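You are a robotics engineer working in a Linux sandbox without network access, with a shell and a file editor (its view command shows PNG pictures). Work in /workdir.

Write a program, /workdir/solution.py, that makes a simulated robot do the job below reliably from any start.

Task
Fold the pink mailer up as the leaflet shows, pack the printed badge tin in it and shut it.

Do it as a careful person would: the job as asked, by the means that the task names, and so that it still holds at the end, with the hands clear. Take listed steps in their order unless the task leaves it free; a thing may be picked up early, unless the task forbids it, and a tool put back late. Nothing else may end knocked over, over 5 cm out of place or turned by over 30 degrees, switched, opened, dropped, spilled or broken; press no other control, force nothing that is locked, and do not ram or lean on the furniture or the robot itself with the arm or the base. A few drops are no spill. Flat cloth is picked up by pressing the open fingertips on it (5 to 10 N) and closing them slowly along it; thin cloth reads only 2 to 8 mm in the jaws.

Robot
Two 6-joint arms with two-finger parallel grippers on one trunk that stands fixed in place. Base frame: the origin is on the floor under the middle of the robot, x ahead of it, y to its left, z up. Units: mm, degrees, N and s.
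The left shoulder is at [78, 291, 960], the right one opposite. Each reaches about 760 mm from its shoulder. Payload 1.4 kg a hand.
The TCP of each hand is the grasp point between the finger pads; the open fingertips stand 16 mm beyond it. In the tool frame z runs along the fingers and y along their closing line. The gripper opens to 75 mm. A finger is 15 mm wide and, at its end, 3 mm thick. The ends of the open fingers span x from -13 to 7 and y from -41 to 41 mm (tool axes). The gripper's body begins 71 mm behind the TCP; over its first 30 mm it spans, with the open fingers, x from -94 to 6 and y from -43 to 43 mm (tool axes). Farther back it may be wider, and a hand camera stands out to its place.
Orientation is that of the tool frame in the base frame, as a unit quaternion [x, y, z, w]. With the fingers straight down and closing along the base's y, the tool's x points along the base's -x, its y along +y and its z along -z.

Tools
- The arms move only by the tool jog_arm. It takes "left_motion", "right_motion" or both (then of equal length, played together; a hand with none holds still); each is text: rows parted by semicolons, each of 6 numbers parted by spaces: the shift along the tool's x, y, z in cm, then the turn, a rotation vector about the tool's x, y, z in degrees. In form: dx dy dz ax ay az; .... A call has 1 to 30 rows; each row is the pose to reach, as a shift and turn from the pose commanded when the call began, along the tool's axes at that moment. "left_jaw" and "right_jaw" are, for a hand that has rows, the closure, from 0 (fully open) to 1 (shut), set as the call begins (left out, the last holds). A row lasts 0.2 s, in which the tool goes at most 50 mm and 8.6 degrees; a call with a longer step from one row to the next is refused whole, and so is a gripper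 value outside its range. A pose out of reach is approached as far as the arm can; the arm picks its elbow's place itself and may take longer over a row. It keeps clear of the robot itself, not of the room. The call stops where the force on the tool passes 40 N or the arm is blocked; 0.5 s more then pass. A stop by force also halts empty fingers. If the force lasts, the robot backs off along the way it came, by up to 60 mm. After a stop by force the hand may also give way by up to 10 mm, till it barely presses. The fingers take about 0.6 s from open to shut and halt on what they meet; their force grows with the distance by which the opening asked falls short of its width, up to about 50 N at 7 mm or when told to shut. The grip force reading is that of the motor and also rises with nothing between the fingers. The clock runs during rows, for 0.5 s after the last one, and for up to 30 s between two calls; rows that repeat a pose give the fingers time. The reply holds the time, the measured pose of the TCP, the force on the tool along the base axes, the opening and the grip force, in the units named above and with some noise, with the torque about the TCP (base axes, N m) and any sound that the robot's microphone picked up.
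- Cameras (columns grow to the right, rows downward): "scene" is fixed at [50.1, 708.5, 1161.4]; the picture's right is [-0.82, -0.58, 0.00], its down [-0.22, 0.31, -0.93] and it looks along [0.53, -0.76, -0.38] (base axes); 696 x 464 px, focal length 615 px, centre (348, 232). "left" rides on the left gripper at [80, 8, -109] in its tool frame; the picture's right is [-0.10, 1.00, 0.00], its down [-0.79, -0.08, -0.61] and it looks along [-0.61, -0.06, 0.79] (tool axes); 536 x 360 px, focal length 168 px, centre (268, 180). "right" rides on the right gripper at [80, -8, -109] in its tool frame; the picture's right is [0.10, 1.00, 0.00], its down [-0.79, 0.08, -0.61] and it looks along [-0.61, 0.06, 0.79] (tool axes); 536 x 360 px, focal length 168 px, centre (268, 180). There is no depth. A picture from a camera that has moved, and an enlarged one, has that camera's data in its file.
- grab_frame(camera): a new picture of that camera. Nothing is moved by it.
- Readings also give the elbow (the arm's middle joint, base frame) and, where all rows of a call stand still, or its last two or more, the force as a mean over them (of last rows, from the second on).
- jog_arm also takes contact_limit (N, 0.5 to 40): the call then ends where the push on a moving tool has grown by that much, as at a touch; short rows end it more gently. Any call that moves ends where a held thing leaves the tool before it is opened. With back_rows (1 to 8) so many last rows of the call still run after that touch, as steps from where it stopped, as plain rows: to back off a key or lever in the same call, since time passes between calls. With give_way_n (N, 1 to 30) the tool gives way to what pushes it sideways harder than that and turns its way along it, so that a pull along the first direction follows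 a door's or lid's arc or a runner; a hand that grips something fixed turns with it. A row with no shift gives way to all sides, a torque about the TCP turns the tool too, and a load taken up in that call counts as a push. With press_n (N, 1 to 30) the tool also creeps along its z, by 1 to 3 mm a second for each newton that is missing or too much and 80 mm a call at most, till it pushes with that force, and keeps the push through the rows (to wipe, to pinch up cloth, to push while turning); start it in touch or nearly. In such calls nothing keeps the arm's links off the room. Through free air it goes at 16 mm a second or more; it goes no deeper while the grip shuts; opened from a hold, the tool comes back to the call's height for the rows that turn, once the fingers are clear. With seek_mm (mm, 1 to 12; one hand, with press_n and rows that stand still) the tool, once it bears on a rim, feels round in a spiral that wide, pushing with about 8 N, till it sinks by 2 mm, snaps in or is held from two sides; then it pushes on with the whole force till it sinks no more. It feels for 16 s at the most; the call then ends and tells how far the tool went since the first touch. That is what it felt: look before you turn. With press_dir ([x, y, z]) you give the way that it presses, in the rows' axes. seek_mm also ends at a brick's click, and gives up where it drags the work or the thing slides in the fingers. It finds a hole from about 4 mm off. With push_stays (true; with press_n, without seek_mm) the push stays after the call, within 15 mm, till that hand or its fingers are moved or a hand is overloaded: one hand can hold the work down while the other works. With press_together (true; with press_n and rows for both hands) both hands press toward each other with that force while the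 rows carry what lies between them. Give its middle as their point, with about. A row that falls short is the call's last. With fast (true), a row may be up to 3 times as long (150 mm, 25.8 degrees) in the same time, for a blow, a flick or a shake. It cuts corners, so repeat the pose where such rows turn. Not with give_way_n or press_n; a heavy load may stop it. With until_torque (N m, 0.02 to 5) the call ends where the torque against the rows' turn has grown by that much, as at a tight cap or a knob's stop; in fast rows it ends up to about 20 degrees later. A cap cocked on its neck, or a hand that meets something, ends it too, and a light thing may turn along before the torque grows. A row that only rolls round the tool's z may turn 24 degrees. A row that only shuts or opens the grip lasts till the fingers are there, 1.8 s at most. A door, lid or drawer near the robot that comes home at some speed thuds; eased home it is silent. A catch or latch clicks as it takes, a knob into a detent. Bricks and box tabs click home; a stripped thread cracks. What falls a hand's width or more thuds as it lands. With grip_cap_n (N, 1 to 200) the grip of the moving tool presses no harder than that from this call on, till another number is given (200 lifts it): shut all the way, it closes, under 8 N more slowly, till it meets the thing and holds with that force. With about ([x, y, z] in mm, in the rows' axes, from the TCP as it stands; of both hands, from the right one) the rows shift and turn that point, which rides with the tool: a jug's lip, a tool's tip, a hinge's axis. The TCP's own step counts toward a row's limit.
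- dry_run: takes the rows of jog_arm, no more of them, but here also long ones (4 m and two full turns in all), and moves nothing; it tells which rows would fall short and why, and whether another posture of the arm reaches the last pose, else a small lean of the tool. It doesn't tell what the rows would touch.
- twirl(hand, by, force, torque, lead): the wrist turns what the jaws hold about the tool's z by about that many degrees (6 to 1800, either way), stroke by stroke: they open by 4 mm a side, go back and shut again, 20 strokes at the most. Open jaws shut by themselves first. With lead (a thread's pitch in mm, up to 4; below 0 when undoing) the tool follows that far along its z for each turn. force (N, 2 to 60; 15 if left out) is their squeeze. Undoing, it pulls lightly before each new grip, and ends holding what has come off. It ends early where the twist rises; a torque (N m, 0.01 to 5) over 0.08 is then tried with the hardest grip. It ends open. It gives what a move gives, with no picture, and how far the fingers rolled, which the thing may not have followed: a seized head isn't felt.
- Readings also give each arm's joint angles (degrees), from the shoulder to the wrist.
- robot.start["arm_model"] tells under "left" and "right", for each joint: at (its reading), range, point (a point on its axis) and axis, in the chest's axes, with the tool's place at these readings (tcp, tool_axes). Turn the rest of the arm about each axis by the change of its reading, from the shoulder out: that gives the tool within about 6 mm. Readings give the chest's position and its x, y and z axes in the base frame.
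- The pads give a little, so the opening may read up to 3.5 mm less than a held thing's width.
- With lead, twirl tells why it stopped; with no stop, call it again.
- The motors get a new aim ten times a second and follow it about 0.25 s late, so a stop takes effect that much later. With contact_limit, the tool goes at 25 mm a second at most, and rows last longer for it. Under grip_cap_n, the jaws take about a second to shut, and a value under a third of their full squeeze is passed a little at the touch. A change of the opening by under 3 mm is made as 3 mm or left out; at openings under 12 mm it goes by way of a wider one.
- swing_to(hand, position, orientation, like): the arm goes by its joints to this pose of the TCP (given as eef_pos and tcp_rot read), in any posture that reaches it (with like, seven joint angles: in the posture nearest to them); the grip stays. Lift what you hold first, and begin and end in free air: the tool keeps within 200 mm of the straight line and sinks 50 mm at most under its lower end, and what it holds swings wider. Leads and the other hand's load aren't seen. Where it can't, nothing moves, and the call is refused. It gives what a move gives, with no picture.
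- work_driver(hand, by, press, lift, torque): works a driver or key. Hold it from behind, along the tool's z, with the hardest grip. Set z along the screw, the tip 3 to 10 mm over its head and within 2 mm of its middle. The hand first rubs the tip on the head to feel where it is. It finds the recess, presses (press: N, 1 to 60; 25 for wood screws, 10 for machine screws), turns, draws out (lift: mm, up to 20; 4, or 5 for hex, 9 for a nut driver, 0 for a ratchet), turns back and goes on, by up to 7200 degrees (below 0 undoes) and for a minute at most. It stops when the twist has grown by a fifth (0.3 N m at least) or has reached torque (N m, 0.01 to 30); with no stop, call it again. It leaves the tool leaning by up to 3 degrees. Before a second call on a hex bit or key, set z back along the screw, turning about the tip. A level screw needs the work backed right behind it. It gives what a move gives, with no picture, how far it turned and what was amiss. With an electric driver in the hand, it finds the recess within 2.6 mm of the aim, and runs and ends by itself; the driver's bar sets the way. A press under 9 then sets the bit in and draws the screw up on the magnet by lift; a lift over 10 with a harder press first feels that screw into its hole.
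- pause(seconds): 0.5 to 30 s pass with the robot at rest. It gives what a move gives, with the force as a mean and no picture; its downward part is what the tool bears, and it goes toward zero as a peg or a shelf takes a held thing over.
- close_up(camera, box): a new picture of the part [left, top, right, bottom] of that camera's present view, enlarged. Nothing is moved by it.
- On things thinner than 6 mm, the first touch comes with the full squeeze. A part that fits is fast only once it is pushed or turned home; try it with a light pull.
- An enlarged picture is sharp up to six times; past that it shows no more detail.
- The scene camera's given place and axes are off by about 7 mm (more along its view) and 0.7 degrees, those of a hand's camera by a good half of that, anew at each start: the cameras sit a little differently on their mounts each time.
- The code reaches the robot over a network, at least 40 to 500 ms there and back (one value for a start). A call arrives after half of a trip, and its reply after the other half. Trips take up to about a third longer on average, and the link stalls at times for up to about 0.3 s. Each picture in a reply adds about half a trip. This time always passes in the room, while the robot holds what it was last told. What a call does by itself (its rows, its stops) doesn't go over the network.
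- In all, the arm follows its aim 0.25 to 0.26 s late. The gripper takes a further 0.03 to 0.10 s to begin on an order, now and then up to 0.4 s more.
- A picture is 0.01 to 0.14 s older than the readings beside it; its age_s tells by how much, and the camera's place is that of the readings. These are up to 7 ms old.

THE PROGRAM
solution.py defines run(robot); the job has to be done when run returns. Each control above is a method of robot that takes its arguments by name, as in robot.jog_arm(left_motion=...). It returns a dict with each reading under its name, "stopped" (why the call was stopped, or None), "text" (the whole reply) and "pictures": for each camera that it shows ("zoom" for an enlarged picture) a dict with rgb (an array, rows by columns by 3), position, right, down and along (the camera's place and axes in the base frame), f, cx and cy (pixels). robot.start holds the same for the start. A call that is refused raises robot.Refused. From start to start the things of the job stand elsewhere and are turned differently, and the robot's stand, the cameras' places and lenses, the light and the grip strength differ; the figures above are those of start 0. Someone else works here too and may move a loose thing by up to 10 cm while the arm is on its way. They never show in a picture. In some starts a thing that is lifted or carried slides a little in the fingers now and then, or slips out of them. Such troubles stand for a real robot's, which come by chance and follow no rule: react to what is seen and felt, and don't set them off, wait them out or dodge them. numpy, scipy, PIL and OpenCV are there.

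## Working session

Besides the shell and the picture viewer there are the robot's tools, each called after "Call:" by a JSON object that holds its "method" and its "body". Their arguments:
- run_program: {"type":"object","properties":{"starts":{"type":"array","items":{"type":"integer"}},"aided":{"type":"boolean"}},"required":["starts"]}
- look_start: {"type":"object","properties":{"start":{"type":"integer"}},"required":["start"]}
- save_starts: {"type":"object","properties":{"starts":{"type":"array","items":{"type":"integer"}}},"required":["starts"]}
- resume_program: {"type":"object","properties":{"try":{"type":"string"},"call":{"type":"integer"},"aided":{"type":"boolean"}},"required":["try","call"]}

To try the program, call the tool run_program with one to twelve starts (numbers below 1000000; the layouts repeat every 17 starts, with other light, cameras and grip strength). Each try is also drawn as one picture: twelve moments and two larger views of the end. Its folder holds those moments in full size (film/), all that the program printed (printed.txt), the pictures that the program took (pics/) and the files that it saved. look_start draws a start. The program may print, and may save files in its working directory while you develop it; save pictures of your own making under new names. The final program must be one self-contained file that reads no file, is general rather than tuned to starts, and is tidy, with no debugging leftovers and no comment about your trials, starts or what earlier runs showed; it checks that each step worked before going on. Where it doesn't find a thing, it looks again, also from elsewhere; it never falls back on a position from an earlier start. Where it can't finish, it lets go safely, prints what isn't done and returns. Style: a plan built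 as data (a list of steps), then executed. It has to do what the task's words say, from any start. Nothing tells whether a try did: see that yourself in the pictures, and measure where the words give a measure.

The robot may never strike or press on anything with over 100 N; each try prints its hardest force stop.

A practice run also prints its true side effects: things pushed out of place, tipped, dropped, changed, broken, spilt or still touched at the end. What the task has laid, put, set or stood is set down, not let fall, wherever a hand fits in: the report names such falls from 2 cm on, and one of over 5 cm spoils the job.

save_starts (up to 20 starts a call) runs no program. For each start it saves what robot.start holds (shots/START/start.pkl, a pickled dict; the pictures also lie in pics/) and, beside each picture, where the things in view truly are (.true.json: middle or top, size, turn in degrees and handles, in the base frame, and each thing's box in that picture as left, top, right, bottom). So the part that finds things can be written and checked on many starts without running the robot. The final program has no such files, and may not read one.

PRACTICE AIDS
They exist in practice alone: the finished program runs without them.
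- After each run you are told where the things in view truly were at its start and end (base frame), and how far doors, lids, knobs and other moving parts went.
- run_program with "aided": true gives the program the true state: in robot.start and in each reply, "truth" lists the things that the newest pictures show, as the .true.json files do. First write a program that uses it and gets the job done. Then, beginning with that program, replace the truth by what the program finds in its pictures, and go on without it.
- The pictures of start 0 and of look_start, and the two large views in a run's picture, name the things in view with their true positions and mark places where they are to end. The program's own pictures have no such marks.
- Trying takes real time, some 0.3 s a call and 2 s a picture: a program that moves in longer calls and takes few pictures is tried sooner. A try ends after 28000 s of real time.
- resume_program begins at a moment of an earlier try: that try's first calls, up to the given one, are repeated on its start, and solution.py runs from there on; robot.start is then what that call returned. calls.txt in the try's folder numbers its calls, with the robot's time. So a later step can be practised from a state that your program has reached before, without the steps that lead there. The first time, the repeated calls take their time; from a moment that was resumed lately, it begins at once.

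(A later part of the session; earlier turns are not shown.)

Call:
{"method": "run_program", "body": {"starts": [85,86,87,88,89,90,91,92,93,94,96,97], "aided": true}}

```text
start 85: the program ran to its end; ended at 1679 s after 675 calls; force stops 0; side effects: none; picture: runs/074_start85/film.png
truly, at the start (base frame, mm): pink mailer middle [453.0, 84.0, 741.0], turned -43.0 degrees; printed badge tin middle [498.0, -179.0, 752.0], turned 51.0 degrees; pink mailer inside top [455.0, 87.0, 743.0], turned -43.0 degrees; pink mailer left wall top middle [343.0, 186.0, 741.0], turned to 0.0 degrees (shut 90.0, open 0.0); pink mailer left inner wall middle [321.0, 206.0, 741.0], turned to 0.0 degrees (shut 90.0, open 0.0); pink mailer left outer wall middle [365.0, 166.0, 741.0], turned to -0.0 degrees (shut 90.0, open 0.0); pink mailer left back ear middle [424.0, 222.0, 741.0], turned to 0.0 degrees (shut 90.0, open 0.0); pink mailer left front ear middle [313.0, 102.0, 741.0], turned to -0.0 degrees (shut 90.0, open 0.0); pink mailer left lid wing middle [491.0, 274.0, 741.0], turned to 0.0 degrees (shut 90.0, open 0.0); pink mailer back wall middle [509.0, 145.0, 741.0], turned to -0.0 degrees (shut 90.0, open 0.0); pink mailer front wall middle [396.0, 23.0, 741.0], turned to 0.0 degrees (shut 90.0, open 0.0); pink mailer lid middle [564.0, 205.0, 741.0], turned to -0.0 degrees (shut 90.0, open 0.0); pink mailer right outer wall middle [541.0, 2.0, 741.0], turned to -0.0 degrees (shut 90.0, open 0.0); pink mailer right back ear middle [592.0, 66.0, 741.0], turned to 0.0 degrees (shut 90.0, open 0.0); pink mailer tuck flap middle [617.0, 262.0, 741.0], turned to -0.0 degrees (shut 90.0, open 0.0); pink mailer right front ear middle [481.0, -54.0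, 741.0], turned to -0.0 degrees (shut 90.0, open 0.0)
truly, at the end (base frame, mm): pink mailer right wall top middle [377.0, -87.0, 795.0], turned to 89.5 degrees (shut 90.0, open 0.0); pink mailer left wall top middle [385.0, 93.0, 795.0], turned to 90.0 degrees (shut 90.0, open 0.0); pink mailer right outer wall middle [377.0, -90.0, 768.0], turned to 89.5 degrees (shut 90.0, open 0.0); pink mailer left outer wall middle [385.0, 97.0, 768.0], turned to 89.5 degrees (shut 90.0, open 0.0); pink mailer right lid wing middle [377.0, -79.0, 773.0], turned to 90.4 degrees (shut 90.0, open 0.0); pink mailer right inner wall middle [377.0, -83.0, 769.0], turned to 89.7 degrees (shut 90.0, open 0.0); pink mailer left inner wall middle [385.0, 90.0, 768.0], turned to 89.2 degrees (shut 90.0, open 0.0); pink mailer lid middle [381.0, 3.0, 792.0], turned to 91.2 degrees (shut 90.0, open 0.0); pink mailer front wall middle [324.0, 6.0, 768.0], turned to 89.3 degrees (shut 90.0, open 0.0); pink mailer back wall middle [437.0, 1.0, 768.0], turned to 91.2 degrees (shut 90.0, open 0.0)
truly, parts that move: pink mailer left wall top turns from 90 (shut) to 0 (open) degrees: 0 at the start, 0 to 98.4 on the way, 90 at the end; pink mailer left inner wall turns from 90 (shut) to 0 (open) degrees: 0 at the start, 0 to 105.8 on the way, 89.2 at the end; pink mailer left outer wall turns from 90 (shut) to 0 (open) degrees: -0 at the start, -0 to 90.5 on the way, 89.5 at the end; pink mailer left back ear turns from 90 (shut) to 0 (open) degrees: 0 at the start, -29.1 to 172 on the way, 89.5 at the end; pink mailer left front ear turns from 90 (shut) to 0 (open) degrees: -0 at the start, -35.7 to 172 on the way, 89.5 at the end; pink mailer left lid wing turns from 90 (shut) to 0 (open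) degrees: 0 at the start, 0 to 165.5 on the way, 90 at the end; pink mailer back wall turns from 90 (shut) to 0 (open) degrees: -0 at the start, -0 to 147.9 on the way, 91.2 at the end; pink mailer front wall turns from 90 (shut) to 0 (open) degrees: 0 at the start, 0 to 148.9 on the way, 89.3 at the end

start 86: the program ran to its end; ended at 1582 s after 685 calls; force stops 0; side effects: none; picture: runs/074_start86/film.png
truly, at the start (base frame, mm): pink mailer middle [372.0, 339.0, 741.0], turned -60.0 degrees; printed badge tin middle [361.0, -11.0, 752.0], turned -26.0 degrees; pink mailer inside top [375.0, 341.0, 743.0], turned -60.0 degrees; pink mailer front wall middle [300.0, 298.0, 741.0], turned to 0.0 degrees (shut 90.0, open 0.0); pink mailer left front ear middle [243.0, 397.0, 741.0], turned to -0.0 degrees (shut 90.0, open 0.0); pink mailer left outer wall middle [311.0, 443.0, 741.0], turned to -0.0 degrees (shut 90.0, open 0.0); pink mailer right front ear middle [359.0, 199.0, 741.0], turned to -0.0 degrees (shut 90.0, open 0.0); pink mailer left wall top middle [296.0, 469.0, 741.0], turned to 0.0 degrees (shut 90.0, open 0.0); pink mailer left inner wall middle [282.0, 494.0, 741.0], turned to 0.0 degrees (shut 90.0, open 0.0); pink mailer right outer wall middle [432.0, 236.0, 741.0], turned to -0.0 degrees (shut 90.0, open 0.0); pink mailer back wall middle [444.0, 381.0, 741.0], turned to -0.0 degrees (shut 90.0, open 0.0); pink mailer left back ear middle [385.0, 479.0, 741.0], turned to 0.0 degrees (shut 90.0, open 0.0); pink mailer right wall top middle [447.0, 210.0, 741.0], turned to 0.0 degrees (shut 90.0, open 0.0); pink mailer right inner wall middle [462.0, 184.0, 741.0], turned to 0.0 degrees (shut 90.0,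 open 0.0); pink mailer right back ear middle [500.0, 281.0, 741.0], turned to 0.0 degrees (shut 90.0, open 0.0); pink mailer lid middle [514.0, 422.0, 741.0], turned to -0.0 degrees (shut 90.0, open 0.0)
truly, at the end (base frame, mm): pink mailer right wall top middle [386.0, -83.0, 795.0], turned to 88.4 degrees (shut 90.0, open 0.0); pink mailer left wall top middle [399.0, 97.0, 795.0], turned to 89.8 degrees (shut 90.0, open 0.0); pink mailer right outer wall middle [386.0, -86.0, 768.0], turned to 89.5 degrees (shut 90.0, open 0.0); pink mailer left outer wall middle [399.0, 101.0, 768.0], turned to 89.5 degrees (shut 90.0, open 0.0); pink mailer right lid wing middle [387.0, -74.0, 773.0], turned to 91.3 degrees (shut 90.0, open 0.0); pink mailer right inner wall middle [387.0, -79.0, 769.0], turned to 90.8 degrees (shut 90.0, open 0.0); pink mailer left inner wall middle [399.0, 94.0, 769.0], turned to 89.4 degrees (shut 90.0, open 0.0); pink mailer lid middle [393.0, 7.0, 792.0], turned to 91.3 degrees (shut 90.0, open 0.0); pink mailer front wall middle [336.0, 11.0, 768.0], turned to 89.4 degrees (shut 90.0, open 0.0); mailer leaflet middle [721.0, 181.0, 873.0], turned -94.0 degrees
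truly, parts that move: pink mailer front wall turns from 90 (shut) to 0 (open) degrees: 0 at the start, 0 to 149.2 on the way, 89.4 at the end; pink mailer left front ear turns from 90 (shut) to 0 (open) degrees: -0 at the start, -37.6 to 172 on the way, 89.5 at the end; pink mailer left outer wall turns from 90 (shut) to 0 (open) degrees: -0 at the start, -0 to 90.5 on the way, 89.5 at the end; pink mailer right front ear turns from 90 (shut) to 0 (open) degrees: -0 at the start, -36.7 to 172 on the way, 89.5 at the end; pink mailer left wall top turns from 90 (shut) to 0 (open) degrees: 0 at the start, 0 to 98.4 on the way, 89.8 at the end; pink mailer left inner wall turns from 90 (shut) to 0 (open) degrees: 0 at the start, 0 to 106.4 on the way, 89.4 at the end; pink mailer right outer wall turns from 90 (shut) to 0 (open) degrees: -0 at the start, -0 to 90.5 on the way, 89.5 at the end; pink mailer back wall turns from 90 (shut) to 0 (open) degrees: -0 at the start, -0 to 147.7 on the way, 91.1 at the end

start 87: the program ran to its end; ended at 1613 s after 678 calls; force stops 0; side effects: none; picture: runs/074_start87/film.png
truly, at the start (base frame, mm): pink mailer middle [308.0, 65.0, 741.0], turned 16.0 degrees; printed badge tin middle [326.0, -163.0, 752.0], turned 158.0 degrees; pink mailer inside top [306.0, 69.0, 743.0], turned 16.0 degrees; pink mailer back wall middle [285.0, 145.0, 741.0], turned to -0.0 degrees (shut 90.0, open 0.0); pink mailer lid middle [262.0, 223.0, 741.0], turned to -0.0 degrees (shut 90.0, open 0.0); pink mailer right back ear middle [395.0, 176.0, 741.0], turned to 0.0 degrees (shut 90.0, open 0.0); pink mailer front wall middle [331.0, -14.0, 741.0], turned to 0.0 degrees (shut 90.0, open 0.0); pink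 mailer right outer wall middle [423.0, 99.0, 741.0], turned to -0.0 degrees (shut 90.0, open 0.0); pink mailer right lid wing middle [359.0, 252.0, 741.0], turned to 0.0 degrees (shut 90.0, open 0.0); pink mailer left back ear middle [175.0, 112.0, 741.0], turned to 0.0 degrees (shut 90.0, open 0.0); pink mailer left lid wing middle [164.0, 196.0, 741.0], turned to 0.0 degrees (shut 90.0, open 0.0); pink mailer right wall top middle [452.0, 107.0, 741.0], turned to 0.0 degrees (shut 90.0, open 0.0); pink mailer left front ear middle [220.0, -45.0, 741.0], turned to -0.0 degrees (shut 90.0, open 0.0); pink mailer left outer wall middle [192.0, 32.0, 741.0], turned to -0.0 degrees (shut 90.0, open 0.0); pink mailer tuck flap middle [240.0, 298.0, 741.0], turned to -0.0 degrees (shut 90.0, open 0.0); pink mailer right front ear middle [440.0, 19.0, 741.0], turned to -0.0 degrees (shut 90.0, open 0.0)
truly, at the end (base frame, mm): pink mailer middle [383.0, 2.0, 741.0], turned -94.0 degrees; pink mailer right wall top middle [377.0, -88.0, 795.0], turned to 89.9 degrees (shut 90.0, open 0.0); pink mailer left wall top middle [389.0, 92.0, 795.0], turned to 89.9 degrees (shut 90.0, open 0.0); pink mailer right outer wall middle [376.0, -91.0, 768.0], turned to 89.5 degrees (shut 90.0, open 0.0); pink mailer left outer wall middle [390.0, 95.0, 768.0], turned to 89.5 degrees (shut 90.0, open 0.0); pink mailer right lid wing middle [378.0, -80.0, 773.0], turned to 88.8 degrees (shut 90.0, open 0.0); pink mailer left inner wall middle [389.0, 88.0, 769.0], turned to 89.3 degrees (shut 90.0, open 0.0); pink mailer lid middle [384.0, 2.0, 792.0], turned to 91.4 degrees (shut 90.0, open 0.0); pink mailer front wall middle [326.0, 6.0, 768.0], turned to 89.1 degrees (shut 90.0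, open 0.0); pink mailer tuck flap middle [329.0, 6.0, 767.0], turned to 88.0 degrees (shut 90.0, open 0.0); pink mailer back wall middle [439.0, -2.0, 768.0], turned to 90.7 degrees (shut 90.0, open 0.0); mailer leaflet middle [706.0, 65.0, 873.0], turned -89.0 degrees
truly, parts that move: pink mailer back wall turns from 90 (shut) to 0 (open) degrees: -0 at the start, -0 to 148.3 on the way, 90.7 at the end; pink mailer lid turns from 90 (shut) to 0 (open) degrees: -0 at the start, -6.3 to 91.5 on the way, 91.4 at the end; pink mailer right back ear turns from 90 (shut) to 0 (open) degrees: 0 at the start, -29.3 to 171.2 on the way, 89.5 at the end; pink mailer front wall turns from 90 (shut) to 0 (open) degrees: 0 at the start, 0 to 148.6 on the way, 89.1 at the end; pink mailer right outer wall turns from 90 (shut) to 0 (open) degrees: -0 at the start, -0 to 90.5 on the way, 89.5 at the end; pink mailer right lid wing turns from 90 (shut) to 0 (open) degrees: 0 at the start, 0 to 165.4 on the way, 88.8 at the end; pink mailer left back ear turns from 90 (shut) to 0 (open) degrees: 0 at the start, -30.1 to 170.2 on the way, 89.5 at the end; pink mailer left lid wing turns from 90 (shut) to 0 (open) degrees: 0 at the start, 0 to 167.2 on the way, 88.8 at the end

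start 88: the program ran to its end; ended at 1645 s after 729 calls; force stops 0; side effects: none; picture: runs/074_start88/film.png
truly, at the start (base frame, mm): pink mailer middle [467.0, 47.0, 741.0], turned 45.0 degrees; printed badge tin middle [502.0, -166.0, 752.0], turned 76.0 degrees; pink mailer inside top [464.0, 49.0, 743.0], turned 45.0 degrees; pink mailer lid middle [351.0, 163.0, 741.0], turned to -0.0 degrees (shut 90.0, open 0.0); pink mailer tuck flap middle [296.0, 218.0, 741.0], turned to -0.0 degrees (shut 90.0, open 0.0); pink mailer right lid wing middle [422.0, 235.0, 741.0], turned to 0.0 degrees (shut 90.0, open 0.0); pink mailer left inner wall middle [340.0, -80.0, 741.0], turned to 0.0 degrees (shut 90.0, open 0.0); pink mailer back wall middle [408.0, 106.0, 741.0], turned to -0.0 degrees (shut 90.0, open 0.0); pink mailer left lid wing middle [278.0, 93.0, 741.0], turned to 0.0 degrees (shut 90.0, open 0.0); pink mailer left wall top middle [360.0, -59.0, 741.0], turned to 0.0 degrees (shut 90.0, open 0.0); pink mailer left front ear middle [443.0, -92.0, 741.0], turned to -0.0 degrees (shut 90.0, open 0.0); pink mailer right back ear middle [491.0, 185.0, 741.0], turned to 0.0 degrees (shut 90.0, open 0.0); pink mailer left outer wall middle [382.0, -38.0, 741.0], turned to -0.0 degrees (shut 90.0, open 0.0); pink mailer left back ear middle [328.0, 24.0, 741.0], turned to 0.0 degrees (shut 90.0, open 0.0); pink mailer right outer wall middle [552.0, 131.0, 741.0], turned to -0.0 degrees (shut 90.0, open 0.0); pink mailer right wall top middle [573.0, 152.0, 741.0], turned to 0.0 degrees (shut 90.0, open 0.0)
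truly, at the end (base frame, mm): pink mailer right wall top middle [368.0, -105.0, 795.0], turned to 89.9 degrees (shut 90.0, open 0.0); pink mailer left wall top middle [372.0, 75.0, 795.0], turned to 90.0 degrees (shut 90.0, open 0.0); pink mailer right outer wall middle [368.0, -109.0, 768.0], turned to 89.5 degrees (shut 90.0, open 0.0); pink mailer left outer wall middle [372.0, 78.0, 768.0], turned to 89.5 degrees (shut 90.0, open 0.0); pink mailer right lid wing middle [369.0, -97.0, 773.0], turned to 88.8 degrees (shut 90.0, open 0.0); pink mailer left inner wall middle [372.0, 71.0, 768.0], turned to 89.2 degrees (shut 90.0, open 0.0); pink mailer lid middle [371.0, -15.0, 792.0], turned to 91.5 degrees (shut 90.0, open 0.0); pink mailer front wall middle [313.0, -14.0, 768.0], turned to 89.4 degrees (shut 90.0, open 0.0); pink mailer back wall middle [426.0, -16.0, 768.0], turned to 90.9 degrees (shut 90.0, open 0.0)
truly, parts that move: pink mailer lid turns from 90 (shut) to 0 (open) degrees: -0 at the start, -6.4 to 91.5 on the way, 91.5 at the end; pink mailer tuck flap turns from 90 (shut) to 0 (open) degrees: -0 at the start, -17.7 to 140.7 on the way, 88 at the end; pink mailer right lid wing turns from 90 (shut) to 0 (open) degrees: 0 at the start, 0 to 164.9 on the way, 88.8 at the end; pink mailer left inner wall turns from 90 (shut) to 0 (open) degrees: 0 at the start, 0 to 106.3 on the way, 89.2 at the end; pink mailer back wall turns from 90 (shut) to 0 (open) degrees: -0 at the start, -0 to 148.3 on the way, 90.9 at the end; pink mailer left lid wing turns from 90 (shut) to 0 (open) degrees: 0 at the start, 0 to 168.4 on the way, 88.9 at the end; pink mailer left wall top turns from 90 (shut) to 0 (open) degrees: 0 at the start, 0 to 98.7 on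 the way, 90 at the end; pink mailer left front ear turns from 90 (shut) to 0 (open) degrees: -0 at the start, -39.5 to 172 on the way, 89.5 at the end

start 89: the program ran to its end; ended at 1863 s after 762 calls; force stops 0; side effects: none; picture: runs/074_start89/film.png
truly, at the start (base frame, mm): pink mailer middle [369.0, 231.0, 741.0], turned 35.0 degrees; printed badge tin middle [361.0, -168.0, 752.0], turned 177.0 degrees; pink mailer inside top [366.0, 234.0, 743.0], turned 35.0 degrees; pink mailer left front ear middle [321.0, 98.0, 741.0], turned to -0.0 degrees (shut 90.0, open 0.0); pink mailer left inner wall middle [222.0, 128.0, 741.0], turned to 0.0 degrees (shut 90.0, open 0.0); pink mailer left wall top middle [246.0, 145.0, 741.0], turned to 0.0 degrees (shut 90.0, open 0.0); pink mailer left outer wall middle [270.0, 162.0, 741.0], turned to -0.0 degrees (shut 90.0, open 0.0); pink mailer back wall middle [321.0, 299.0, 741.0], turned to -0.0 degrees (shut 90.0, open 0.0); pink mailer left back ear middle [228.0, 232.0, 741.0], turned to 0.0 degrees (shut 90.0, open 0.0); pink mailer lid middle [275.0, 366.0, 741.0], turned to -0.0 degrees (shut 90.0, open 0.0); pink mailer left lid wing middle [191.0, 309.0, 741.0], turned to 0.0 degrees (shut 90.0, open 0.0); pink mailer front wall middle [416.0, 163.0, 741.0], turned to 0.0 degrees (shut 90.0, open 0.0); pink mailer right back ear middle [416.0, 363.0, 741.0], turned to 0.0 degrees (shut 90.0, open 0.0); pink mailer right lid wing middle [357.0, 424.0, 741.0], turned to 0.0 degrees (shut 90.0, open 0.0); pink mailer tuck flap middle [230.0, 429.0, 741.0], turned to -0.0 degrees (shut 90.0, open 0.0); pink mailer right outer wall middle [467.0, 299.0, 741.0], turned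 to -0.0 degrees (shut 90.0, open 0.0)
truly, at the end (base frame, mm): pink mailer right wall top middle [382.0, -88.0, 795.0], turned to 89.9 degrees (shut 90.0, open 0.0); pink mailer left wall top middle [395.0, 92.0, 795.0], turned to 89.5 degrees (shut 90.0, open 0.0); pink mailer right outer wall middle [382.0, -91.0, 768.0], turned to 89.5 degrees (shut 90.0, open 0.0); pink mailer right lid wing middle [383.0, -80.0, 773.0], turned to 88.9 degrees (shut 90.0, open 0.0); pink mailer left outer wall middle [396.0, 95.0, 768.0], turned to 89.5 degrees (shut 90.0, open 0.0); pink mailer right inner wall middle [383.0, -84.0, 768.0], turned to 89.3 degrees (shut 90.0, open 0.0); pink mailer left inner wall middle [395.0, 88.0, 769.0], turned to 89.7 degrees (shut 90.0, open 0.0); pink mailer lid middle [389.0, 2.0, 792.0], turned to 91.3 degrees (shut 90.0, open 0.0); pink mailer front wall middle [332.0, 6.0, 768.0], turned to 89.3 degrees (shut 90.0, open 0.0); mailer leaflet middle [658.0, 223.0, 873.0], turned -100.0 degrees
truly, parts that move: pink mailer left front ear turns from 90 (shut) to 0 (open) degrees: -0 at the start, -29 to 172 on the way, 89.5 at the end; pink mailer left inner wall turns from 90 (shut) to 0 (open) degrees: 0 at the start, 0 to 105.4 on the way, 89.7 at the end; pink mailer left wall top turns from 90 (shut) to 0 (open) degrees: 0 at the start, -0.3 to 98.7 on the way, 89.5 at the end; pink mailer left outer wall turns from 90 (shut) to 0 (open) degrees: -0 at the start, -10.3 to 90.5 on the way, 89.5 at the end; pink mailer back wall turns from 90 (shut) to 0 (open) degrees: -0 at the start, -0 to 147.6 on the way, 91.1 at the end; pink mailer left back ear turns from 90 (shut) to 0 (open) degrees: 0 at the start, -27.8 to 169.8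 on the way, 89.5 at the end; pink mailer lid turns from 90 (shut) to 0 (open) degrees: -0 at the start, -6 to 91.3 on the way, 91.3 at the end; pink mailer left lid wing turns from 90 (shut) to 0 (open) degrees: 0 at the start, -1.7 to 165.1 on the way, 88.8 at the end

start 90: the program ran to its end; ended at 1529 s after 664 calls; force stops 0; side effects: none; picture: runs/074_start90/film.png
truly, at the start (base frame, mm): pink mailer middle [353.0, 272.0, 741.0], turned -94.0 degrees; printed badge tin middle [410.0, -36.0, 752.0], turned -76.0 degrees; pink mailer inside top [357.0, 272.0, 743.0], turned -94.0 degrees; pink mailer left front ear middle [280.0, 393.0, 741.0], turned to -0.0 degrees (shut 90.0, open 0.0); pink mailer left outer wall middle [362.0, 392.0, 741.0], turned to -0.0 degrees (shut 90.0, open 0.0); pink mailer left wall top middle [364.0, 422.0, 741.0], turned to 0.0 degrees (shut 90.0, open 0.0); pink mailer left inner wall middle [366.0, 451.0, 741.0], turned to 0.0 degrees (shut 90.0, open 0.0); pink mailer front wall middle [270.0, 278.0, 741.0], turned to 0.0 degrees (shut 90.0, open 0.0); pink mailer left back ear middle [443.0, 381.0, 741.0], turned to 0.0 degrees (shut 90.0, open 0.0); pink mailer back wall middle [436.0, 266.0, 741.0], turned to -0.0 degrees (shut 90.0, open 0.0); pink mailer right front ear middle [263.0, 164.0, 741.0], turned to -0.0 degrees (shut 90.0, open 0.0); pink mailer left lid wing middle [525.0, 361.0, 741.0], turned to 0.0 degrees (shut 90.0, open 0.0); pink mailer right outer wall middle [344.0, 153.0, 741.0], turned to -0.0 degrees (shut 90.0, open 0.0); pink mailer lid middle [517.0, 260.0, 741.0], turned to -0.0 degrees (shut 90.0, open 0.0); pink mailer right back ear middle [426.0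, 152.0, 741.0], turned to 0.0 degrees (shut 90.0, open 0.0); pink mailer right wall top middle [342.0, 123.0, 741.0], turned to 0.0 degrees (shut 90.0, open 0.0)
truly, at the end (base frame, mm): pink mailer middle [370.0, 43.0, 742.0], turned -73.0 degrees; printed badge tin middle [380.0, 46.0, 755.0], turned -73.0 degrees; pink mailer inside top [374.0, 44.0, 743.0], turned -73.0 degrees; pink mailer left lid wing middle [372.0, 129.0, 846.0], turned to 88.2 degrees (shut 90.0, open 0.0); pink mailer left wall top middle [344.0, 129.0, 795.0], turned to 90.1 degrees (shut 90.0, open 0.0); pink mailer right lid wing middle [422.0, -34.0, 846.0], turned to 70.7 degrees (shut 90.0, open 0.0); pink mailer right wall top middle [396.0, -44.0, 794.0], turned to 95.0 degrees (shut 90.0, open 0.0); pink mailer left outer wall middle [343.0, 132.0, 768.0], turned to 89.5 degrees (shut 90.0, open 0.0); pink mailer left inner wall middle [345.0, 125.0, 768.0], turned to 89.2 degrees (shut 90.0, open 0.0); pink mailer right outer wall middle [397.0, -47.0, 768.0], turned to 89.5 degrees (shut 90.0, open 0.0); pink mailer right inner wall middle [395.0, -41.0, 768.0], turned to 85.4 degrees (shut 90.0, open 0.0); pink mailer tuck flap middle [382.0, 46.0, 901.0], turned to 81.2 degrees (shut 90.0, open 0.0); pink mailer lid middle [414.0, 56.0, 849.0], turned to 10.3 degrees (shut 90.0, open 0.0); pink mailer front wall middle [316.0, 26.0, 768.0], turned to 90.4 degrees (shut 90.0, open 0.0); pink mailer back wall middle [424.0, 59.0, 768.0], turned to 90.4 degrees (shut 90.0, open 0.0); mailer leaflet middle [738.0, 255.0, 873.0], turned -97.0 degrees
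truly, parts that move: pink mailer left front ear turns from 90 (shut) to 0 (open) degrees: -0 at the start, -38.8 to 172 on the way, 89.5 at the end; pink mailer left outer wall turns from 90 (shut) to 0 (open) degrees: -0 at the start, -0 to 90.5 on the way, 89.5 at the end; pink mailer left wall top turns from 90 (shut) to 0 (open) degrees: 0 at the start, 0 to 98.6 on the way, 90.1 at the end; pink mailer left inner wall turns from 90 (shut) to 0 (open) degrees: 0 at the start, 0 to 105.3 on the way, 89.2 at the end; pink mailer front wall turns from 90 (shut) to 0 (open) degrees: 0 at the start, 0 to 149.5 on the way, 90.4 at the end; pink mailer left back ear turns from 90 (shut) to 0 (open) degrees: 0 at the start, -29.1 to 171.9 on the way, 89.5 at the end; pink mailer back wall turns from 90 (shut) to 0 (open) degrees: -0 at the start, -0 to 148.2 on the way, 90.4 at the end; pink mailer right front ear turns from 90 (shut) to 0 (open) degrees: -0 at the start, -38.2 to 172 on the way, 89.5 at the end
GAVE UP 32 crease the lid it doesn't stay as it should

start 91: the program ran to its end; ended at 1388 s after 662 calls; force stops 0; side effects: none; picture: runs/074_start91/film.png
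truly, at the start (base frame, mm): pink mailer middle [455.0, 126.0, 741.0], turned -94.0 degrees; printed badge tin middle [486.0, -176.0, 752.0], turned 115.0 degrees; pink mailer inside top [459.0, 126.0, 743.0], turned -94.0 degrees; pink mailer front wall middle [372.0, 131.0, 741.0], turned to 0.0 degrees (shut 90.0, open 0.0); pink mailer left front ear middle [381.0, 245.0, 741.0], turned to -0.0 degrees (shut 90.0, open 0.0); pink mailer right front ear middle [366.0, 17.0, 741.0], turned to -0.0 degrees (shut 90.0, open 0.0); pink mailer left outer wall middle [462.0, 246.0, 741.0], turned to -0.0 degrees (shut 90.0, open 0.0); pink mailer left wall top middle [464.0, 276.0, 741.0], turned to 0.0 degrees (shut 90.0, open 0.0); pink mailer left inner wall middle [466.0, 305.0, 741.0], turned to 0.0 degrees (shut 90.0, open 0.0); pink mailer right outer wall middle [447.0, 6.0, 741.0], turned to -0.0 degrees (shut 90.0, open 0.0); pink mailer right wall top middle [445.0, -24.0, 741.0], turned to 0.0 degrees (shut 90.0, open 0.0); pink mailer back wall middle [538.0, 121.0, 741.0], turned to -0.0 degrees (shut 90.0, open 0.0); pink mailer left back ear middle [544.0, 235.0, 741.0], turned to 0.0 degrees (shut 90.0, open 0.0); pink mailer right inner wall middle [444.0, -53.0, 741.0], turned to 0.0 degrees (shut 90.0, open 0.0); pink mailer right back ear middle [529.0, 6.0, 741.0], turned to 0.0 degrees (shut 90.0, open 0.0); pink mailer lid middle [619.0, 116.0, 741.0], turned to -0.0 degrees (shut 90.0, open 0.0)
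truly, at the end (base frame, mm): pink mailer right wall top middle [376.0, -82.0, 795.0], turned to 89.9 degrees (shut 90.0, open 0.0); pink mailer left wall top middle [389.0, 98.0, 795.0], turned to 90.2 degrees (shut 90.0, open 0.0); pink mailer right outer wall middle [376.0, -86.0, 768.0], turned to 89.5 degrees (shut 90.0, open 0.0); pink mailer left outer wall middle [389.0, 101.0, 768.0], turned to 89.5 degrees (shut 90.0, open 0.0); pink mailer right lid wing middle [377.0, -75.0, 773.0], turned to 88.8 degrees (shut 90.0, open 0.0); pink mailer right inner wall middle [377.0, -79.0, 769.0], turned to 89.4 degrees (shut 90.0, open 0.0); pink mailer left inner wall middle [388.0, 94.0, 768.0], turned to 89.0 degrees (shut 90.0, open 0.0); pink mailer lid middle [383.0, 7.0, 792.0], turned to 91.4 degrees (shut 90.0, open 0.0); pink mailer front wall middle [326.0, 11.0, 768.0], turned to 89.4 degrees (shut 90.0, open 0.0)
truly, parts that move: pink mailer front wall turns from 90 (shut) to 0 (open) degrees: 0 at the start, 0 to 149.9 on the way, 89.4 at the end; pink mailer left front ear turns from 90 (shut) to 0 (open) degrees: -0 at the start, -39.9 to 172 on the way, 89.5 at the end; pink mailer right front ear turns from 90 (shut) to 0 (open) degrees: -0 at the start, -39.4 to 172 on the way, 89.5 at the end; pink mailer left outer wall turns from 90 (shut) to 0 (open) degrees: -0 at the start, -0 to 90.5 on the way, 89.5 at the end; pink mailer left wall top turns from 90 (shut) to 0 (open) degrees: 0 at the start, 0 to 98.4 on the way, 90.2 at the end; pink mailer left inner wall turns from 90 (shut) to 0 (open) degrees: 0 at the start, 0 to 106 on the way, 89 at the end; pink mailer right outer wall turns from 90 (shut) to 0 (open) degrees: -0 at the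 start, -0 to 90.5 on the way, 89.5 at the end; pink mailer right wall top turns from 90 (shut) to 0 (open) degrees: 0 at the start, -0.3 to 97.7 on the way, 89.9 at the end

start 92: the program ran to its end; ended at 963 s after 388 calls; force stops 0; side effects: none; picture: runs/074_start92/film.png
truly, at the start (base frame, mm): pink mailer middle [414.0, 132.0, 741.0], turned -99.0 degrees; printed badge tin middle [447.0, -219.0, 752.0], turned 117.0 degrees; pink mailer inside top [418.0, 131.0, 743.0], turned -99.0 degrees; pink mailer left front ear middle [350.0, 257.0, 741.0], turned to -0.0 degrees (shut 90.0, open 0.0); pink mailer front wall middle [332.0, 144.0, 741.0], turned to 0.0 degrees (shut 90.0, open 0.0); pink mailer left outer wall middle [432.0, 250.0, 741.0], turned to -0.0 degrees (shut 90.0, open 0.0); pink mailer left wall top middle [437.0, 280.0, 741.0], turned to 0.0 degrees (shut 90.0, open 0.0); pink mailer left inner wall middle [441.0, 309.0, 741.0], turned to 0.0 degrees (shut 90.0, open 0.0); pink mailer left back ear middle [512.0, 233.0, 741.0], turned to 0.0 degrees (shut 90.0, open 0.0); pink mailer back wall middle [496.0, 119.0, 741.0], turned to -0.0 degrees (shut 90.0, open 0.0); pink mailer right front ear middle [316.0, 31.0, 741.0], turned to -0.0 degrees (shut 90.0, open 0.0); pink mailer right outer wall middle [396.0, 13.0, 741.0], turned to -0.0 degrees (shut 90.0, open 0.0); pink mailer right wall top middle [391.0, -16.0, 741.0], turned to 0.0 degrees (shut 90.0, open 0.0); pink mailer right back ear middle [477.0, 6.0, 741.0], turned to 0.0 degrees (shut 90.0, open 0.0); pink mailer left lid wing middle [593.0, 207.0, 741.0], turned to 0.0 degrees (shut 90.0, open 0.0); pink mailer lid middle [576.0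, 107.0, 741.0], turned to -0.0 degrees (shut 90.0, open 0.0)
truly, at the end (base frame, mm): pink mailer middle [407.0, 36.0, 741.0], turned -86.0 degrees; printed badge tin middle [476.0, -299.0, 752.0], turned 89.0 degrees; pink mailer inside top [411.0, 36.0, 743.0], turned -86.0 degrees; pink mailer left lid wing middle [464.0, 141.0, 850.0], turned to 1.3 degrees (shut 90.0, open 0.0); pink mailer left inner wall middle [393.0, 214.0, 742.0], turned to 1.0 degrees (shut 90.0, open 0.0); pink mailer right lid wing middle [480.0, -60.0, 850.0], turned to 1.1 degrees (shut 90.0, open 0.0); pink mailer right inner wall middle [421.0, -143.0, 742.0], turned to 0.0 degrees (shut 90.0, open 0.0); pink mailer left wall top middle [396.0, 185.0, 742.0], turned to 0.9 degrees (shut 90.0, open 0.0); pink mailer right wall top middle [418.0, -114.0, 742.0], turned to 0.2 degrees (shut 90.0, open 0.0); pink mailer right front ear middle [381.0, -54.0, 767.0], turned to 96.7 degrees (shut 90.0, open 0.0); pink mailer left front ear middle [368.0, 121.0, 767.0], turned to 93.8 degrees (shut 90.0, open 0.0); pink mailer left outer wall middle [398.0, 155.0, 742.0], turned to 0.0 degrees (shut 90.0, open 0.0); pink mailer right outer wall middle [416.0, -84.0, 742.0], turned to 0.0 degrees (shut 90.0, open 0.0); pink mailer left back ear middle [434.0, 127.0, 769.0], turned to 92.4 degrees (shut 90.0, open 0.0); pink mailer right back ear middle [448.0, -50.0, 769.0], turned to 93.5 degrees (shut 90.0, open 0.0); pink mailer lid middle [472.0, 41.0, 849.0], turned to 0.5 degrees (shut 90.0, open 0.0)
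truly, parts that move: pink mailer left front ear turns from 90 (shut) to 0 (open) degrees: -0 at the start, -37.4 to 172 on the way, 93.8 at the end; pink mailer front wall turns from 90 (shut) to 0 (open) degrees: 0 at the start, 0 to 149.2 on the way, 88.4 at the end; pink mailer left outer wall turns from 90 (shut) to 0 (open) degrees: -0 at the start, -0 to 0.1 on the way, 0 at the end; pink mailer left wall top turns from 90 (shut) to 0 (open) degrees: 0 at the start, 0 to 1.3 on the way, 0.9 at the end; pink mailer left inner wall turns from 90 (shut) to 0 (open) degrees: 0 at the start, 0 to 1.1 on the way, 1 at the end; pink mailer left back ear turns from 90 (shut) to 0 (open) degrees: 0 at the start, -27.2 to 171.6 on the way, 92.4 at the end; pink mailer back wall turns from 90 (shut) to 0 (open) degrees: -0 at the start, -0 to 147.9 on the way, 84.9 at the end; pink mailer right front ear turns from 90 (shut) to 0 (open) degrees: -0 at the start, -36.6 to 172 on the way, 96.7 at the end
GAVE UP 18 lift the left side flap left hand out of reach, approached as far as the arm can: row 11 (row 11: the arm would meet the other arm; short by 3.0 mm and 0.0 degrees)

start 93: the program ran to its end; ended at 1555 s after 680 calls; force stops 0; side effects: none; picture: runs/074_start93/film.png
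truly, at the start (base frame, mm): pink mailer middle [373.0, 115.0, 741.0], turned -54.0 degrees; printed badge tin middle [403.0, -208.0, 752.0], turned 65.0 degrees; pink mailer inside top [376.0, 118.0, 743.0], turned -54.0 degrees; pink mailer left outer wall middle [302.0, 212.0, 741.0], turned to -0.0 degrees (shut 90.0, open 0.0); pink mailer left wall top middle [284.0, 236.0, 741.0], turned to 0.0 degrees (shut 90.0, open 0.0); pink mailer left back ear middle [371.0, 256.0, 741.0], turned to 0.0 degrees (shut 90.0, open 0.0); pink mailer right front ear middle [375.0, -25.0, 741.0], turned to -0.0 degrees (shut 90.0, open 0.0); pink mailer left inner wall middle [267.0, 260.0, 741.0], turned to 0.0 degrees (shut 90.0, open 0.0); pink mailer left front ear middle [239.0, 159.0, 741.0], turned to -0.0 degrees (shut 90.0, open 0.0); pink mailer back wall middle [440.0, 164.0, 741.0], turned to -0.0 degrees (shut 90.0, open 0.0); pink mailer left lid wing middle [447.0, 295.0, 741.0], turned to 0.0 degrees (shut 90.0, open 0.0); pink mailer front wall middle [306.0, 66.0, 741.0], turned to 0.0 degrees (shut 90.0, open 0.0); pink mailer right wall top middle [462.0, -6.0, 741.0], turned to 0.0 degrees (shut 90.0, open 0.0); pink mailer right inner wall middle [479.0, -29.0, 741.0], turned to 0.0 degrees (shut 90.0, open 0.0); pink mailer lid middle [506.0, 213.0, 741.0], turned to -0.0 degrees (shut 90.0, open 0.0); pink mailer right outer wall middle [444.0, 18.0, 741.0], turned to -0.0 degrees (shut 90.0, open 0.0)
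truly, at the end (base frame, mm): pink mailer right wall top middle [390.0, -116.0, 795.0], turned to 89.4 degrees (shut 90.0, open 0.0); pink mailer left wall top middle [391.0, 64.0, 795.0], turned to 90.0 degrees (shut 90.0, open 0.0); pink mailer right outer wall middle [390.0, -120.0, 768.0], turned to 89.5 degrees (shut 90.0, open 0.0); pink mailer left outer wall middle [391.0, 67.0, 768.0], turned to 89.5 degrees (shut 90.0, open 0.0); pink mailer right inner wall middle [390.0, -113.0, 769.0], turned to 89.8 degrees (shut 90.0, open 0.0); pink mailer left inner wall middle [391.0, 60.0, 768.0], turned to 89.3 degrees (shut 90.0, open 0.0); pink mailer lid middle [391.0, -26.0, 792.0], turned to 91.5 degrees (shut 90.0, open 0.0); pink mailer front wall middle [333.0, -26.0, 768.0], turned to 89.4 degrees (shut 90.0, open 0.0); mailer leaflet middle [727.0, 187.0, 873.0], turned -84.0 degrees
truly, parts that move: pink mailer left outer wall turns from 90 (shut) to 0 (open) degrees: -0 at the start, -0 to 90.5 on the way, 89.5 at the end; pink mailer left wall top turns from 90 (shut) to 0 (open) degrees: 0 at the start, 0 to 99.3 on the way, 90 at the end; pink mailer left back ear turns from 90 (shut) to 0 (open) degrees: 0 at the start, -33.3 to 168.7 on the way, 89.5 at the end; pink mailer right front ear turns from 90 (shut) to 0 (open) degrees: -0 at the start, -25 to 172 on the way, 89.5 at the end; pink mailer left inner wall turns from 90 (shut) to 0 (open) degrees: 0 at the start, 0 to 106.9 on the way, 89.3 at the end; pink mailer left front ear turns from 90 (shut) to 0 (open) degrees: -0 at the start, -26.4 to 172 on the way, 89.5 at the end; pink mailer back wall turns from 90 (shut) to 0 (open) degrees: -0 at the start, -0 to 149.4 on the way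, 90.9 at the end; pink mailer left lid wing turns from 90 (shut) to 0 (open) degrees: 0 at the start, 0 to 166.6 on the way, 89.7 at the end

start 94: the program ran to its end; ended at 1495 s after 686 calls; force stops 1, the hardest at 40 N; side effects: none; picture: runs/074_start94/film.png
truly, at the start (base frame, mm): pink mailer middle [460.0, 217.0, 741.0], turned -99.0 degrees; printed badge tin middle [510.0, -37.0, 752.0], turned -32.0 degrees; pink mailer inside top [463.0, 216.0, 743.0], turned -99.0 degrees; pink mailer front wall middle [378.0, 230.0, 741.0], turned to 0.0 degrees (shut 90.0, open 0.0); pink mailer left front ear middle [397.0, 343.0, 741.0], turned to -0.0 degrees (shut 90.0, open 0.0); pink mailer right front ear middle [360.0, 117.0, 741.0], turned to -0.0 degrees (shut 90.0, open 0.0); pink mailer left outer wall middle [479.0, 336.0, 741.0], turned to -0.0 degrees (shut 90.0, open 0.0); pink mailer left wall top middle [484.0, 365.0, 741.0], turned to 0.0 degrees (shut 90.0, open 0.0); pink mailer left inner wall middle [488.0, 394.0, 741.0], turned to 0.0 degrees (shut 90.0, open 0.0); pink mailer right outer wall middle [440.0, 99.0, 741.0], turned to -0.0 degrees (shut 90.0, open 0.0); pink mailer right wall top middle [435.0, 69.0, 741.0], turned to 0.0 degrees (shut 90.0, open 0.0); pink mailer back wall middle [542.0, 204.0, 741.0], turned to -0.0 degrees (shut 90.0, open 0.0); pink mailer left back ear middle [559.0, 317.0, 741.0], turned to 0.0 degrees (shut 90.0, open 0.0); pink mailer right inner wall middle [431.0, 40.0, 741.0], turned to 0.0 degrees (shut 90.0, open 0.0); pink mailer right back ear middle [522.0, 91.0, 741.0], turned to 0.0 degrees (shut 90.0, open 0.0); pink mailer lid middle [622.0, 191.0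, 741.0], turned to -0.0 degrees (shut 90.0, open 0.0)
truly, at the end (base frame, mm): pink mailer left wall top middle [397.0, 90.0, 795.0], turned to 90.2 degrees (shut 90.0, open 0.0); pink mailer right wall top middle [382.0, -89.0, 795.0], turned to 89.3 degrees (shut 90.0, open 0.0); pink mailer left outer wall middle [398.0, 94.0, 768.0], turned to 89.5 degrees (shut 90.0, open 0.0); pink mailer right outer wall middle [382.0, -93.0, 768.0], turned to 89.5 degrees (shut 90.0, open 0.0); pink mailer right lid wing middle [383.0, -81.0, 773.0], turned to 89.6 degrees (shut 90.0, open 0.0); pink mailer left inner wall middle [397.0, 87.0, 768.0], turned to 89.1 degrees (shut 90.0, open 0.0); pink mailer right inner wall middle [382.0, -86.0, 769.0], turned to 89.9 degrees (shut 90.0, open 0.0); pink mailer lid middle [390.0, 0.0, 792.0], turned to 91.3 degrees (shut 90.0, open 0.0); pink mailer front wall middle [333.0, 5.0, 768.0], turned to 89.4 degrees (shut 90.0, open 0.0)
truly, parts that move: pink mailer front wall turns from 90 (shut) to 0 (open) degrees: 0 at the start, 0 to 153 on the way, 89.4 at the end; pink mailer left front ear turns from 90 (shut) to 0 (open) degrees: -0 at the start, -50.3 to 172 on the way, 89.5 at the end; pink mailer right front ear turns from 90 (shut) to 0 (open) degrees: -0 at the start, -50.1 to 172 on the way, 89.5 at the end; pink mailer left outer wall turns from 90 (shut) to 0 (open) degrees: -0 at the start, -0 to 90.5 on the way, 89.5 at the end; pink mailer left wall top turns from 90 (shut) to 0 (open) degrees: 0 at the start, 0 to 98.3 on the way, 90.2 at the end; pink mailer left inner wall turns from 90 (shut) to 0 (open) degrees: 0 at the start, 0 to 105.6 on the way, 89.1 at the end; pink mailer right outer wall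 turns from 90 (shut) to 0 (open) degrees: -0 at the start, -0.1 to 90.5 on the way, 89.5 at the end; pink mailer right wall top turns from 90 (shut) to 0 (open) degrees: 0 at the start, -0.3 to 98 on the way, 89.3 at the end

start 96: the program ran to its end; ended at 1563 s after 724 calls; force stops 0; side effects: none; picture: runs/074_start96/film.png
truly, at the start (base frame, mm): pink mailer middle [480.0, 286.0, 741.0], turned 61.0 degrees; printed badge tin middle [523.0, -117.0, 752.0], turned -58.0 degrees; pink mailer inside top [477.0, 288.0, 743.0], turned 61.0 degrees; pink mailer left lid wing middle [286.0, 278.0, 741.0], turned to 0.0 degrees (shut 90.0, open 0.0); pink mailer lid middle [336.0, 366.0, 741.0], turned to -0.0 degrees (shut 90.0, open 0.0); pink mailer back wall middle [407.0, 326.0, 741.0], turned to -0.0 degrees (shut 90.0, open 0.0); pink mailer left back ear middle [353.0, 225.0, 741.0], turned to 0.0 degrees (shut 90.0, open 0.0); pink mailer tuck flap middle [268.0, 403.0, 741.0], turned to -0.0 degrees (shut 90.0, open 0.0); pink mailer left outer wall middle [422.0, 181.0, 741.0], turned to -0.0 degrees (shut 90.0, open 0.0); pink mailer right lid wing middle [384.0, 455.0, 741.0], turned to 0.0 degrees (shut 90.0, open 0.0); pink mailer left wall top middle [408.0, 155.0, 741.0], turned to 0.0 degrees (shut 90.0, open 0.0); pink mailer right back ear middle [464.0, 426.0, 741.0], turned to 0.0 degrees (shut 90.0, open 0.0); pink mailer left inner wall middle [394.0, 129.0, 741.0], turned to 0.0 degrees (shut 90.0, open 0.0); pink mailer right outer wall middle [538.0, 391.0, 741.0], turned to -0.0 degrees (shut 90.0, open 0.0); pink mailer front wall middle [553.0, 246.0, 741.0], turned to 0.0 degrees (shut 90.0,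 open 0.0); pink mailer left front ear middle [496.0, 146.0, 741.0], turned to -0.0 degrees (shut 90.0, open 0.0)
truly, at the end (base frame, mm): pink mailer middle [381.0, 4.0, 741.0], turned -94.0 degrees; pink mailer right wall top middle [374.0, -85.0, 795.0], turned to 89.9 degrees (shut 90.0, open 0.0); pink mailer left wall top middle [388.0, 94.0, 795.0], turned to 89.7 degrees (shut 90.0, open 0.0); pink mailer right outer wall middle [374.0, -89.0, 768.0], turned to 89.5 degrees (shut 90.0, open 0.0); pink mailer right lid wing middle [375.0, -78.0, 773.0], turned to 88.8 degrees (shut 90.0, open 0.0); pink mailer left outer wall middle [388.0, 98.0, 768.0], turned to 89.5 degrees (shut 90.0, open 0.0); pink mailer right inner wall middle [374.0, -82.0, 769.0], turned to 89.3 degrees (shut 90.0, open 0.0); pink mailer left inner wall middle [388.0, 91.0, 769.0], turned to 89.6 degrees (shut 90.0, open 0.0); pink mailer lid middle [382.0, 4.0, 792.0], turned to 91.4 degrees (shut 90.0, open 0.0); pink mailer front wall middle [324.0, 9.0, 768.0], turned to 89.4 degrees (shut 90.0, open 0.0)
truly, parts that move: pink mailer left lid wing turns from 90 (shut) to 0 (open) degrees: 0 at the start, 0 to 165.3 on the way, 88.8 at the end; pink mailer lid turns from 90 (shut) to 0 (open) degrees: -0 at the start, -6.3 to 91.4 on the way, 91.4 at the end; pink mailer back wall turns from 90 (shut) to 0 (open) degrees: -0 at the start, -0 to 148 on the way, 91.1 at the end; pink mailer left back ear turns from 90 (shut) to 0 (open) degrees: 0 at the start, -28.9 to 172 on the way, 89.5 at the end; pink mailer tuck flap turns from 90 (shut) to 0 (open) degrees: -0 at the start, -16.3 to 135.6 on the way, 88.1 at the end; pink mailer left outer wall turns from 90 (shut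) to 0 (open) degrees: -0 at the start, -0.6 to 90.5 on the way, 89.5 at the end; pink mailer right lid wing turns from 90 (shut) to 0 (open) degrees: 0 at the start, -0.1 to 167 on the way, 88.8 at the end; pink mailer left wall top turns from 90 (shut) to 0 (open) degrees: 0 at the start, 0 to 98.8 on the way, 89.7 at the end

start 97: the program ran to its end; ended at 1570 s after 694 calls; force stops 0; side effects: none; picture: runs/074_start97/film.png
truly, at the start (base frame, mm): pink mailer middle [409.0, 108.0, 741.0], turned -116.0 degrees; printed badge tin middle [450.0, -115.0, 752.0], turned 138.0 degrees; pink mailer inside top [413.0, 106.0, 743.0], turned -116.0 degrees; pink mailer right inner wall middle [331.0, -53.0, 741.0], turned to 0.0 degrees (shut 90.0, open 0.0); pink mailer right wall top middle [344.0, -27.0, 741.0], turned to 0.0 degrees (shut 90.0, open 0.0); pink mailer front wall middle [335.0, 144.0, 741.0], turned to 0.0 degrees (shut 90.0, open 0.0); pink mailer right outer wall middle [357.0, 0.0, 741.0], turned to -0.0 degrees (shut 90.0, open 0.0); pink mailer right back ear middle [433.0, -31.0, 741.0], turned to 0.0 degrees (shut 90.0, open 0.0); pink mailer right front ear middle [286.0, 40.0, 741.0], turned to -0.0 degrees (shut 90.0, open 0.0); pink mailer left front ear middle [386.0, 247.0, 741.0], turned to -0.0 degrees (shut 90.0, open 0.0); pink mailer left outer wall middle [462.0, 216.0, 741.0], turned to -0.0 degrees (shut 90.0, open 0.0); pink mailer right lid wing middle [514.0, -56.0, 741.0], turned to 0.0 degrees (shut 90.0, open 0.0); pink mailer left wall top middle [475.0, 243.0, 741.0], turned to 0.0 degrees (shut 90.0, open 0.0); pink mailer back wall middle [484.0, 71.0, 741.0], turned to -0.0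 degrees (shut 90.0, open 0.0); pink mailer left inner wall middle [488.0, 269.0, 741.0], turned to 0.0 degrees (shut 90.0, open 0.0); pink mailer left back ear middle [533.0, 175.0, 741.0], turned to 0.0 degrees (shut 90.0, open 0.0)
truly, at the end (base frame, mm): pink mailer right wall top middle [359.0, -92.0, 795.0], turned to 89.5 degrees (shut 90.0, open 0.0); pink mailer left wall top middle [375.0, 88.0, 795.0], turned to 90.2 degrees (shut 90.0, open 0.0); pink mailer right outer wall middle [358.0, -96.0, 768.0], turned to 89.5 degrees (shut 90.0, open 0.0); pink mailer left outer wall middle [375.0, 91.0, 768.0], turned to 89.5 degrees (shut 90.0, open 0.0); pink mailer right lid wing middle [359.0, -84.0, 773.0], turned to 88.8 degrees (shut 90.0, open 0.0); pink mailer right inner wall middle [359.0, -88.0, 769.0], turned to 89.7 degrees (shut 90.0, open 0.0); pink mailer left inner wall middle [374.0, 84.0, 768.0], turned to 89.0 degrees (shut 90.0, open 0.0); pink mailer lid middle [367.0, -2.0, 792.0], turned to 91.4 degrees (shut 90.0, open 0.0); pink mailer front wall middle [310.0, 3.0, 768.0], turned to 89.4 degrees (shut 90.0, open 0.0)
truly, parts that move: pink mailer right inner wall turns from 90 (shut) to 0 (open) degrees: 0 at the start, 0 to 109.9 on the way, 89.7 at the end; pink mailer right wall top turns from 90 (shut) to 0 (open) degrees: 0 at the start, -0.3 to 98.1 on the way, 89.5 at the end; pink mailer front wall turns from 90 (shut) to 0 (open) degrees: 0 at the start, 0 to 150.1 on the way, 89.4 at the end; pink mailer right outer wall turns from 90 (shut) to 0 (open) degrees: -0 at the start, -0 to 90.5 on the way, 89.5 at the end; pink mailer right back ear turns from 90 (shut) to 0 (open) degrees: 0 at the start, -28.6 to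 171.9 on the way, 89.5 at the end; pink mailer right front ear turns from 90 (shut) to 0 (open) degrees: -0 at the start, -40.7 to 172 on the way, 89.5 at the end; pink mailer left front ear turns from 90 (shut) to 0 (open) degrees: -0 at the start, -41.1 to 172 on the way, 89.5 at the end; pink mailer left outer wall turns from 90 (shut) to 0 (open) degrees: -0 at the start, -0 to 90.5 on the way, 89.5 at the end
```

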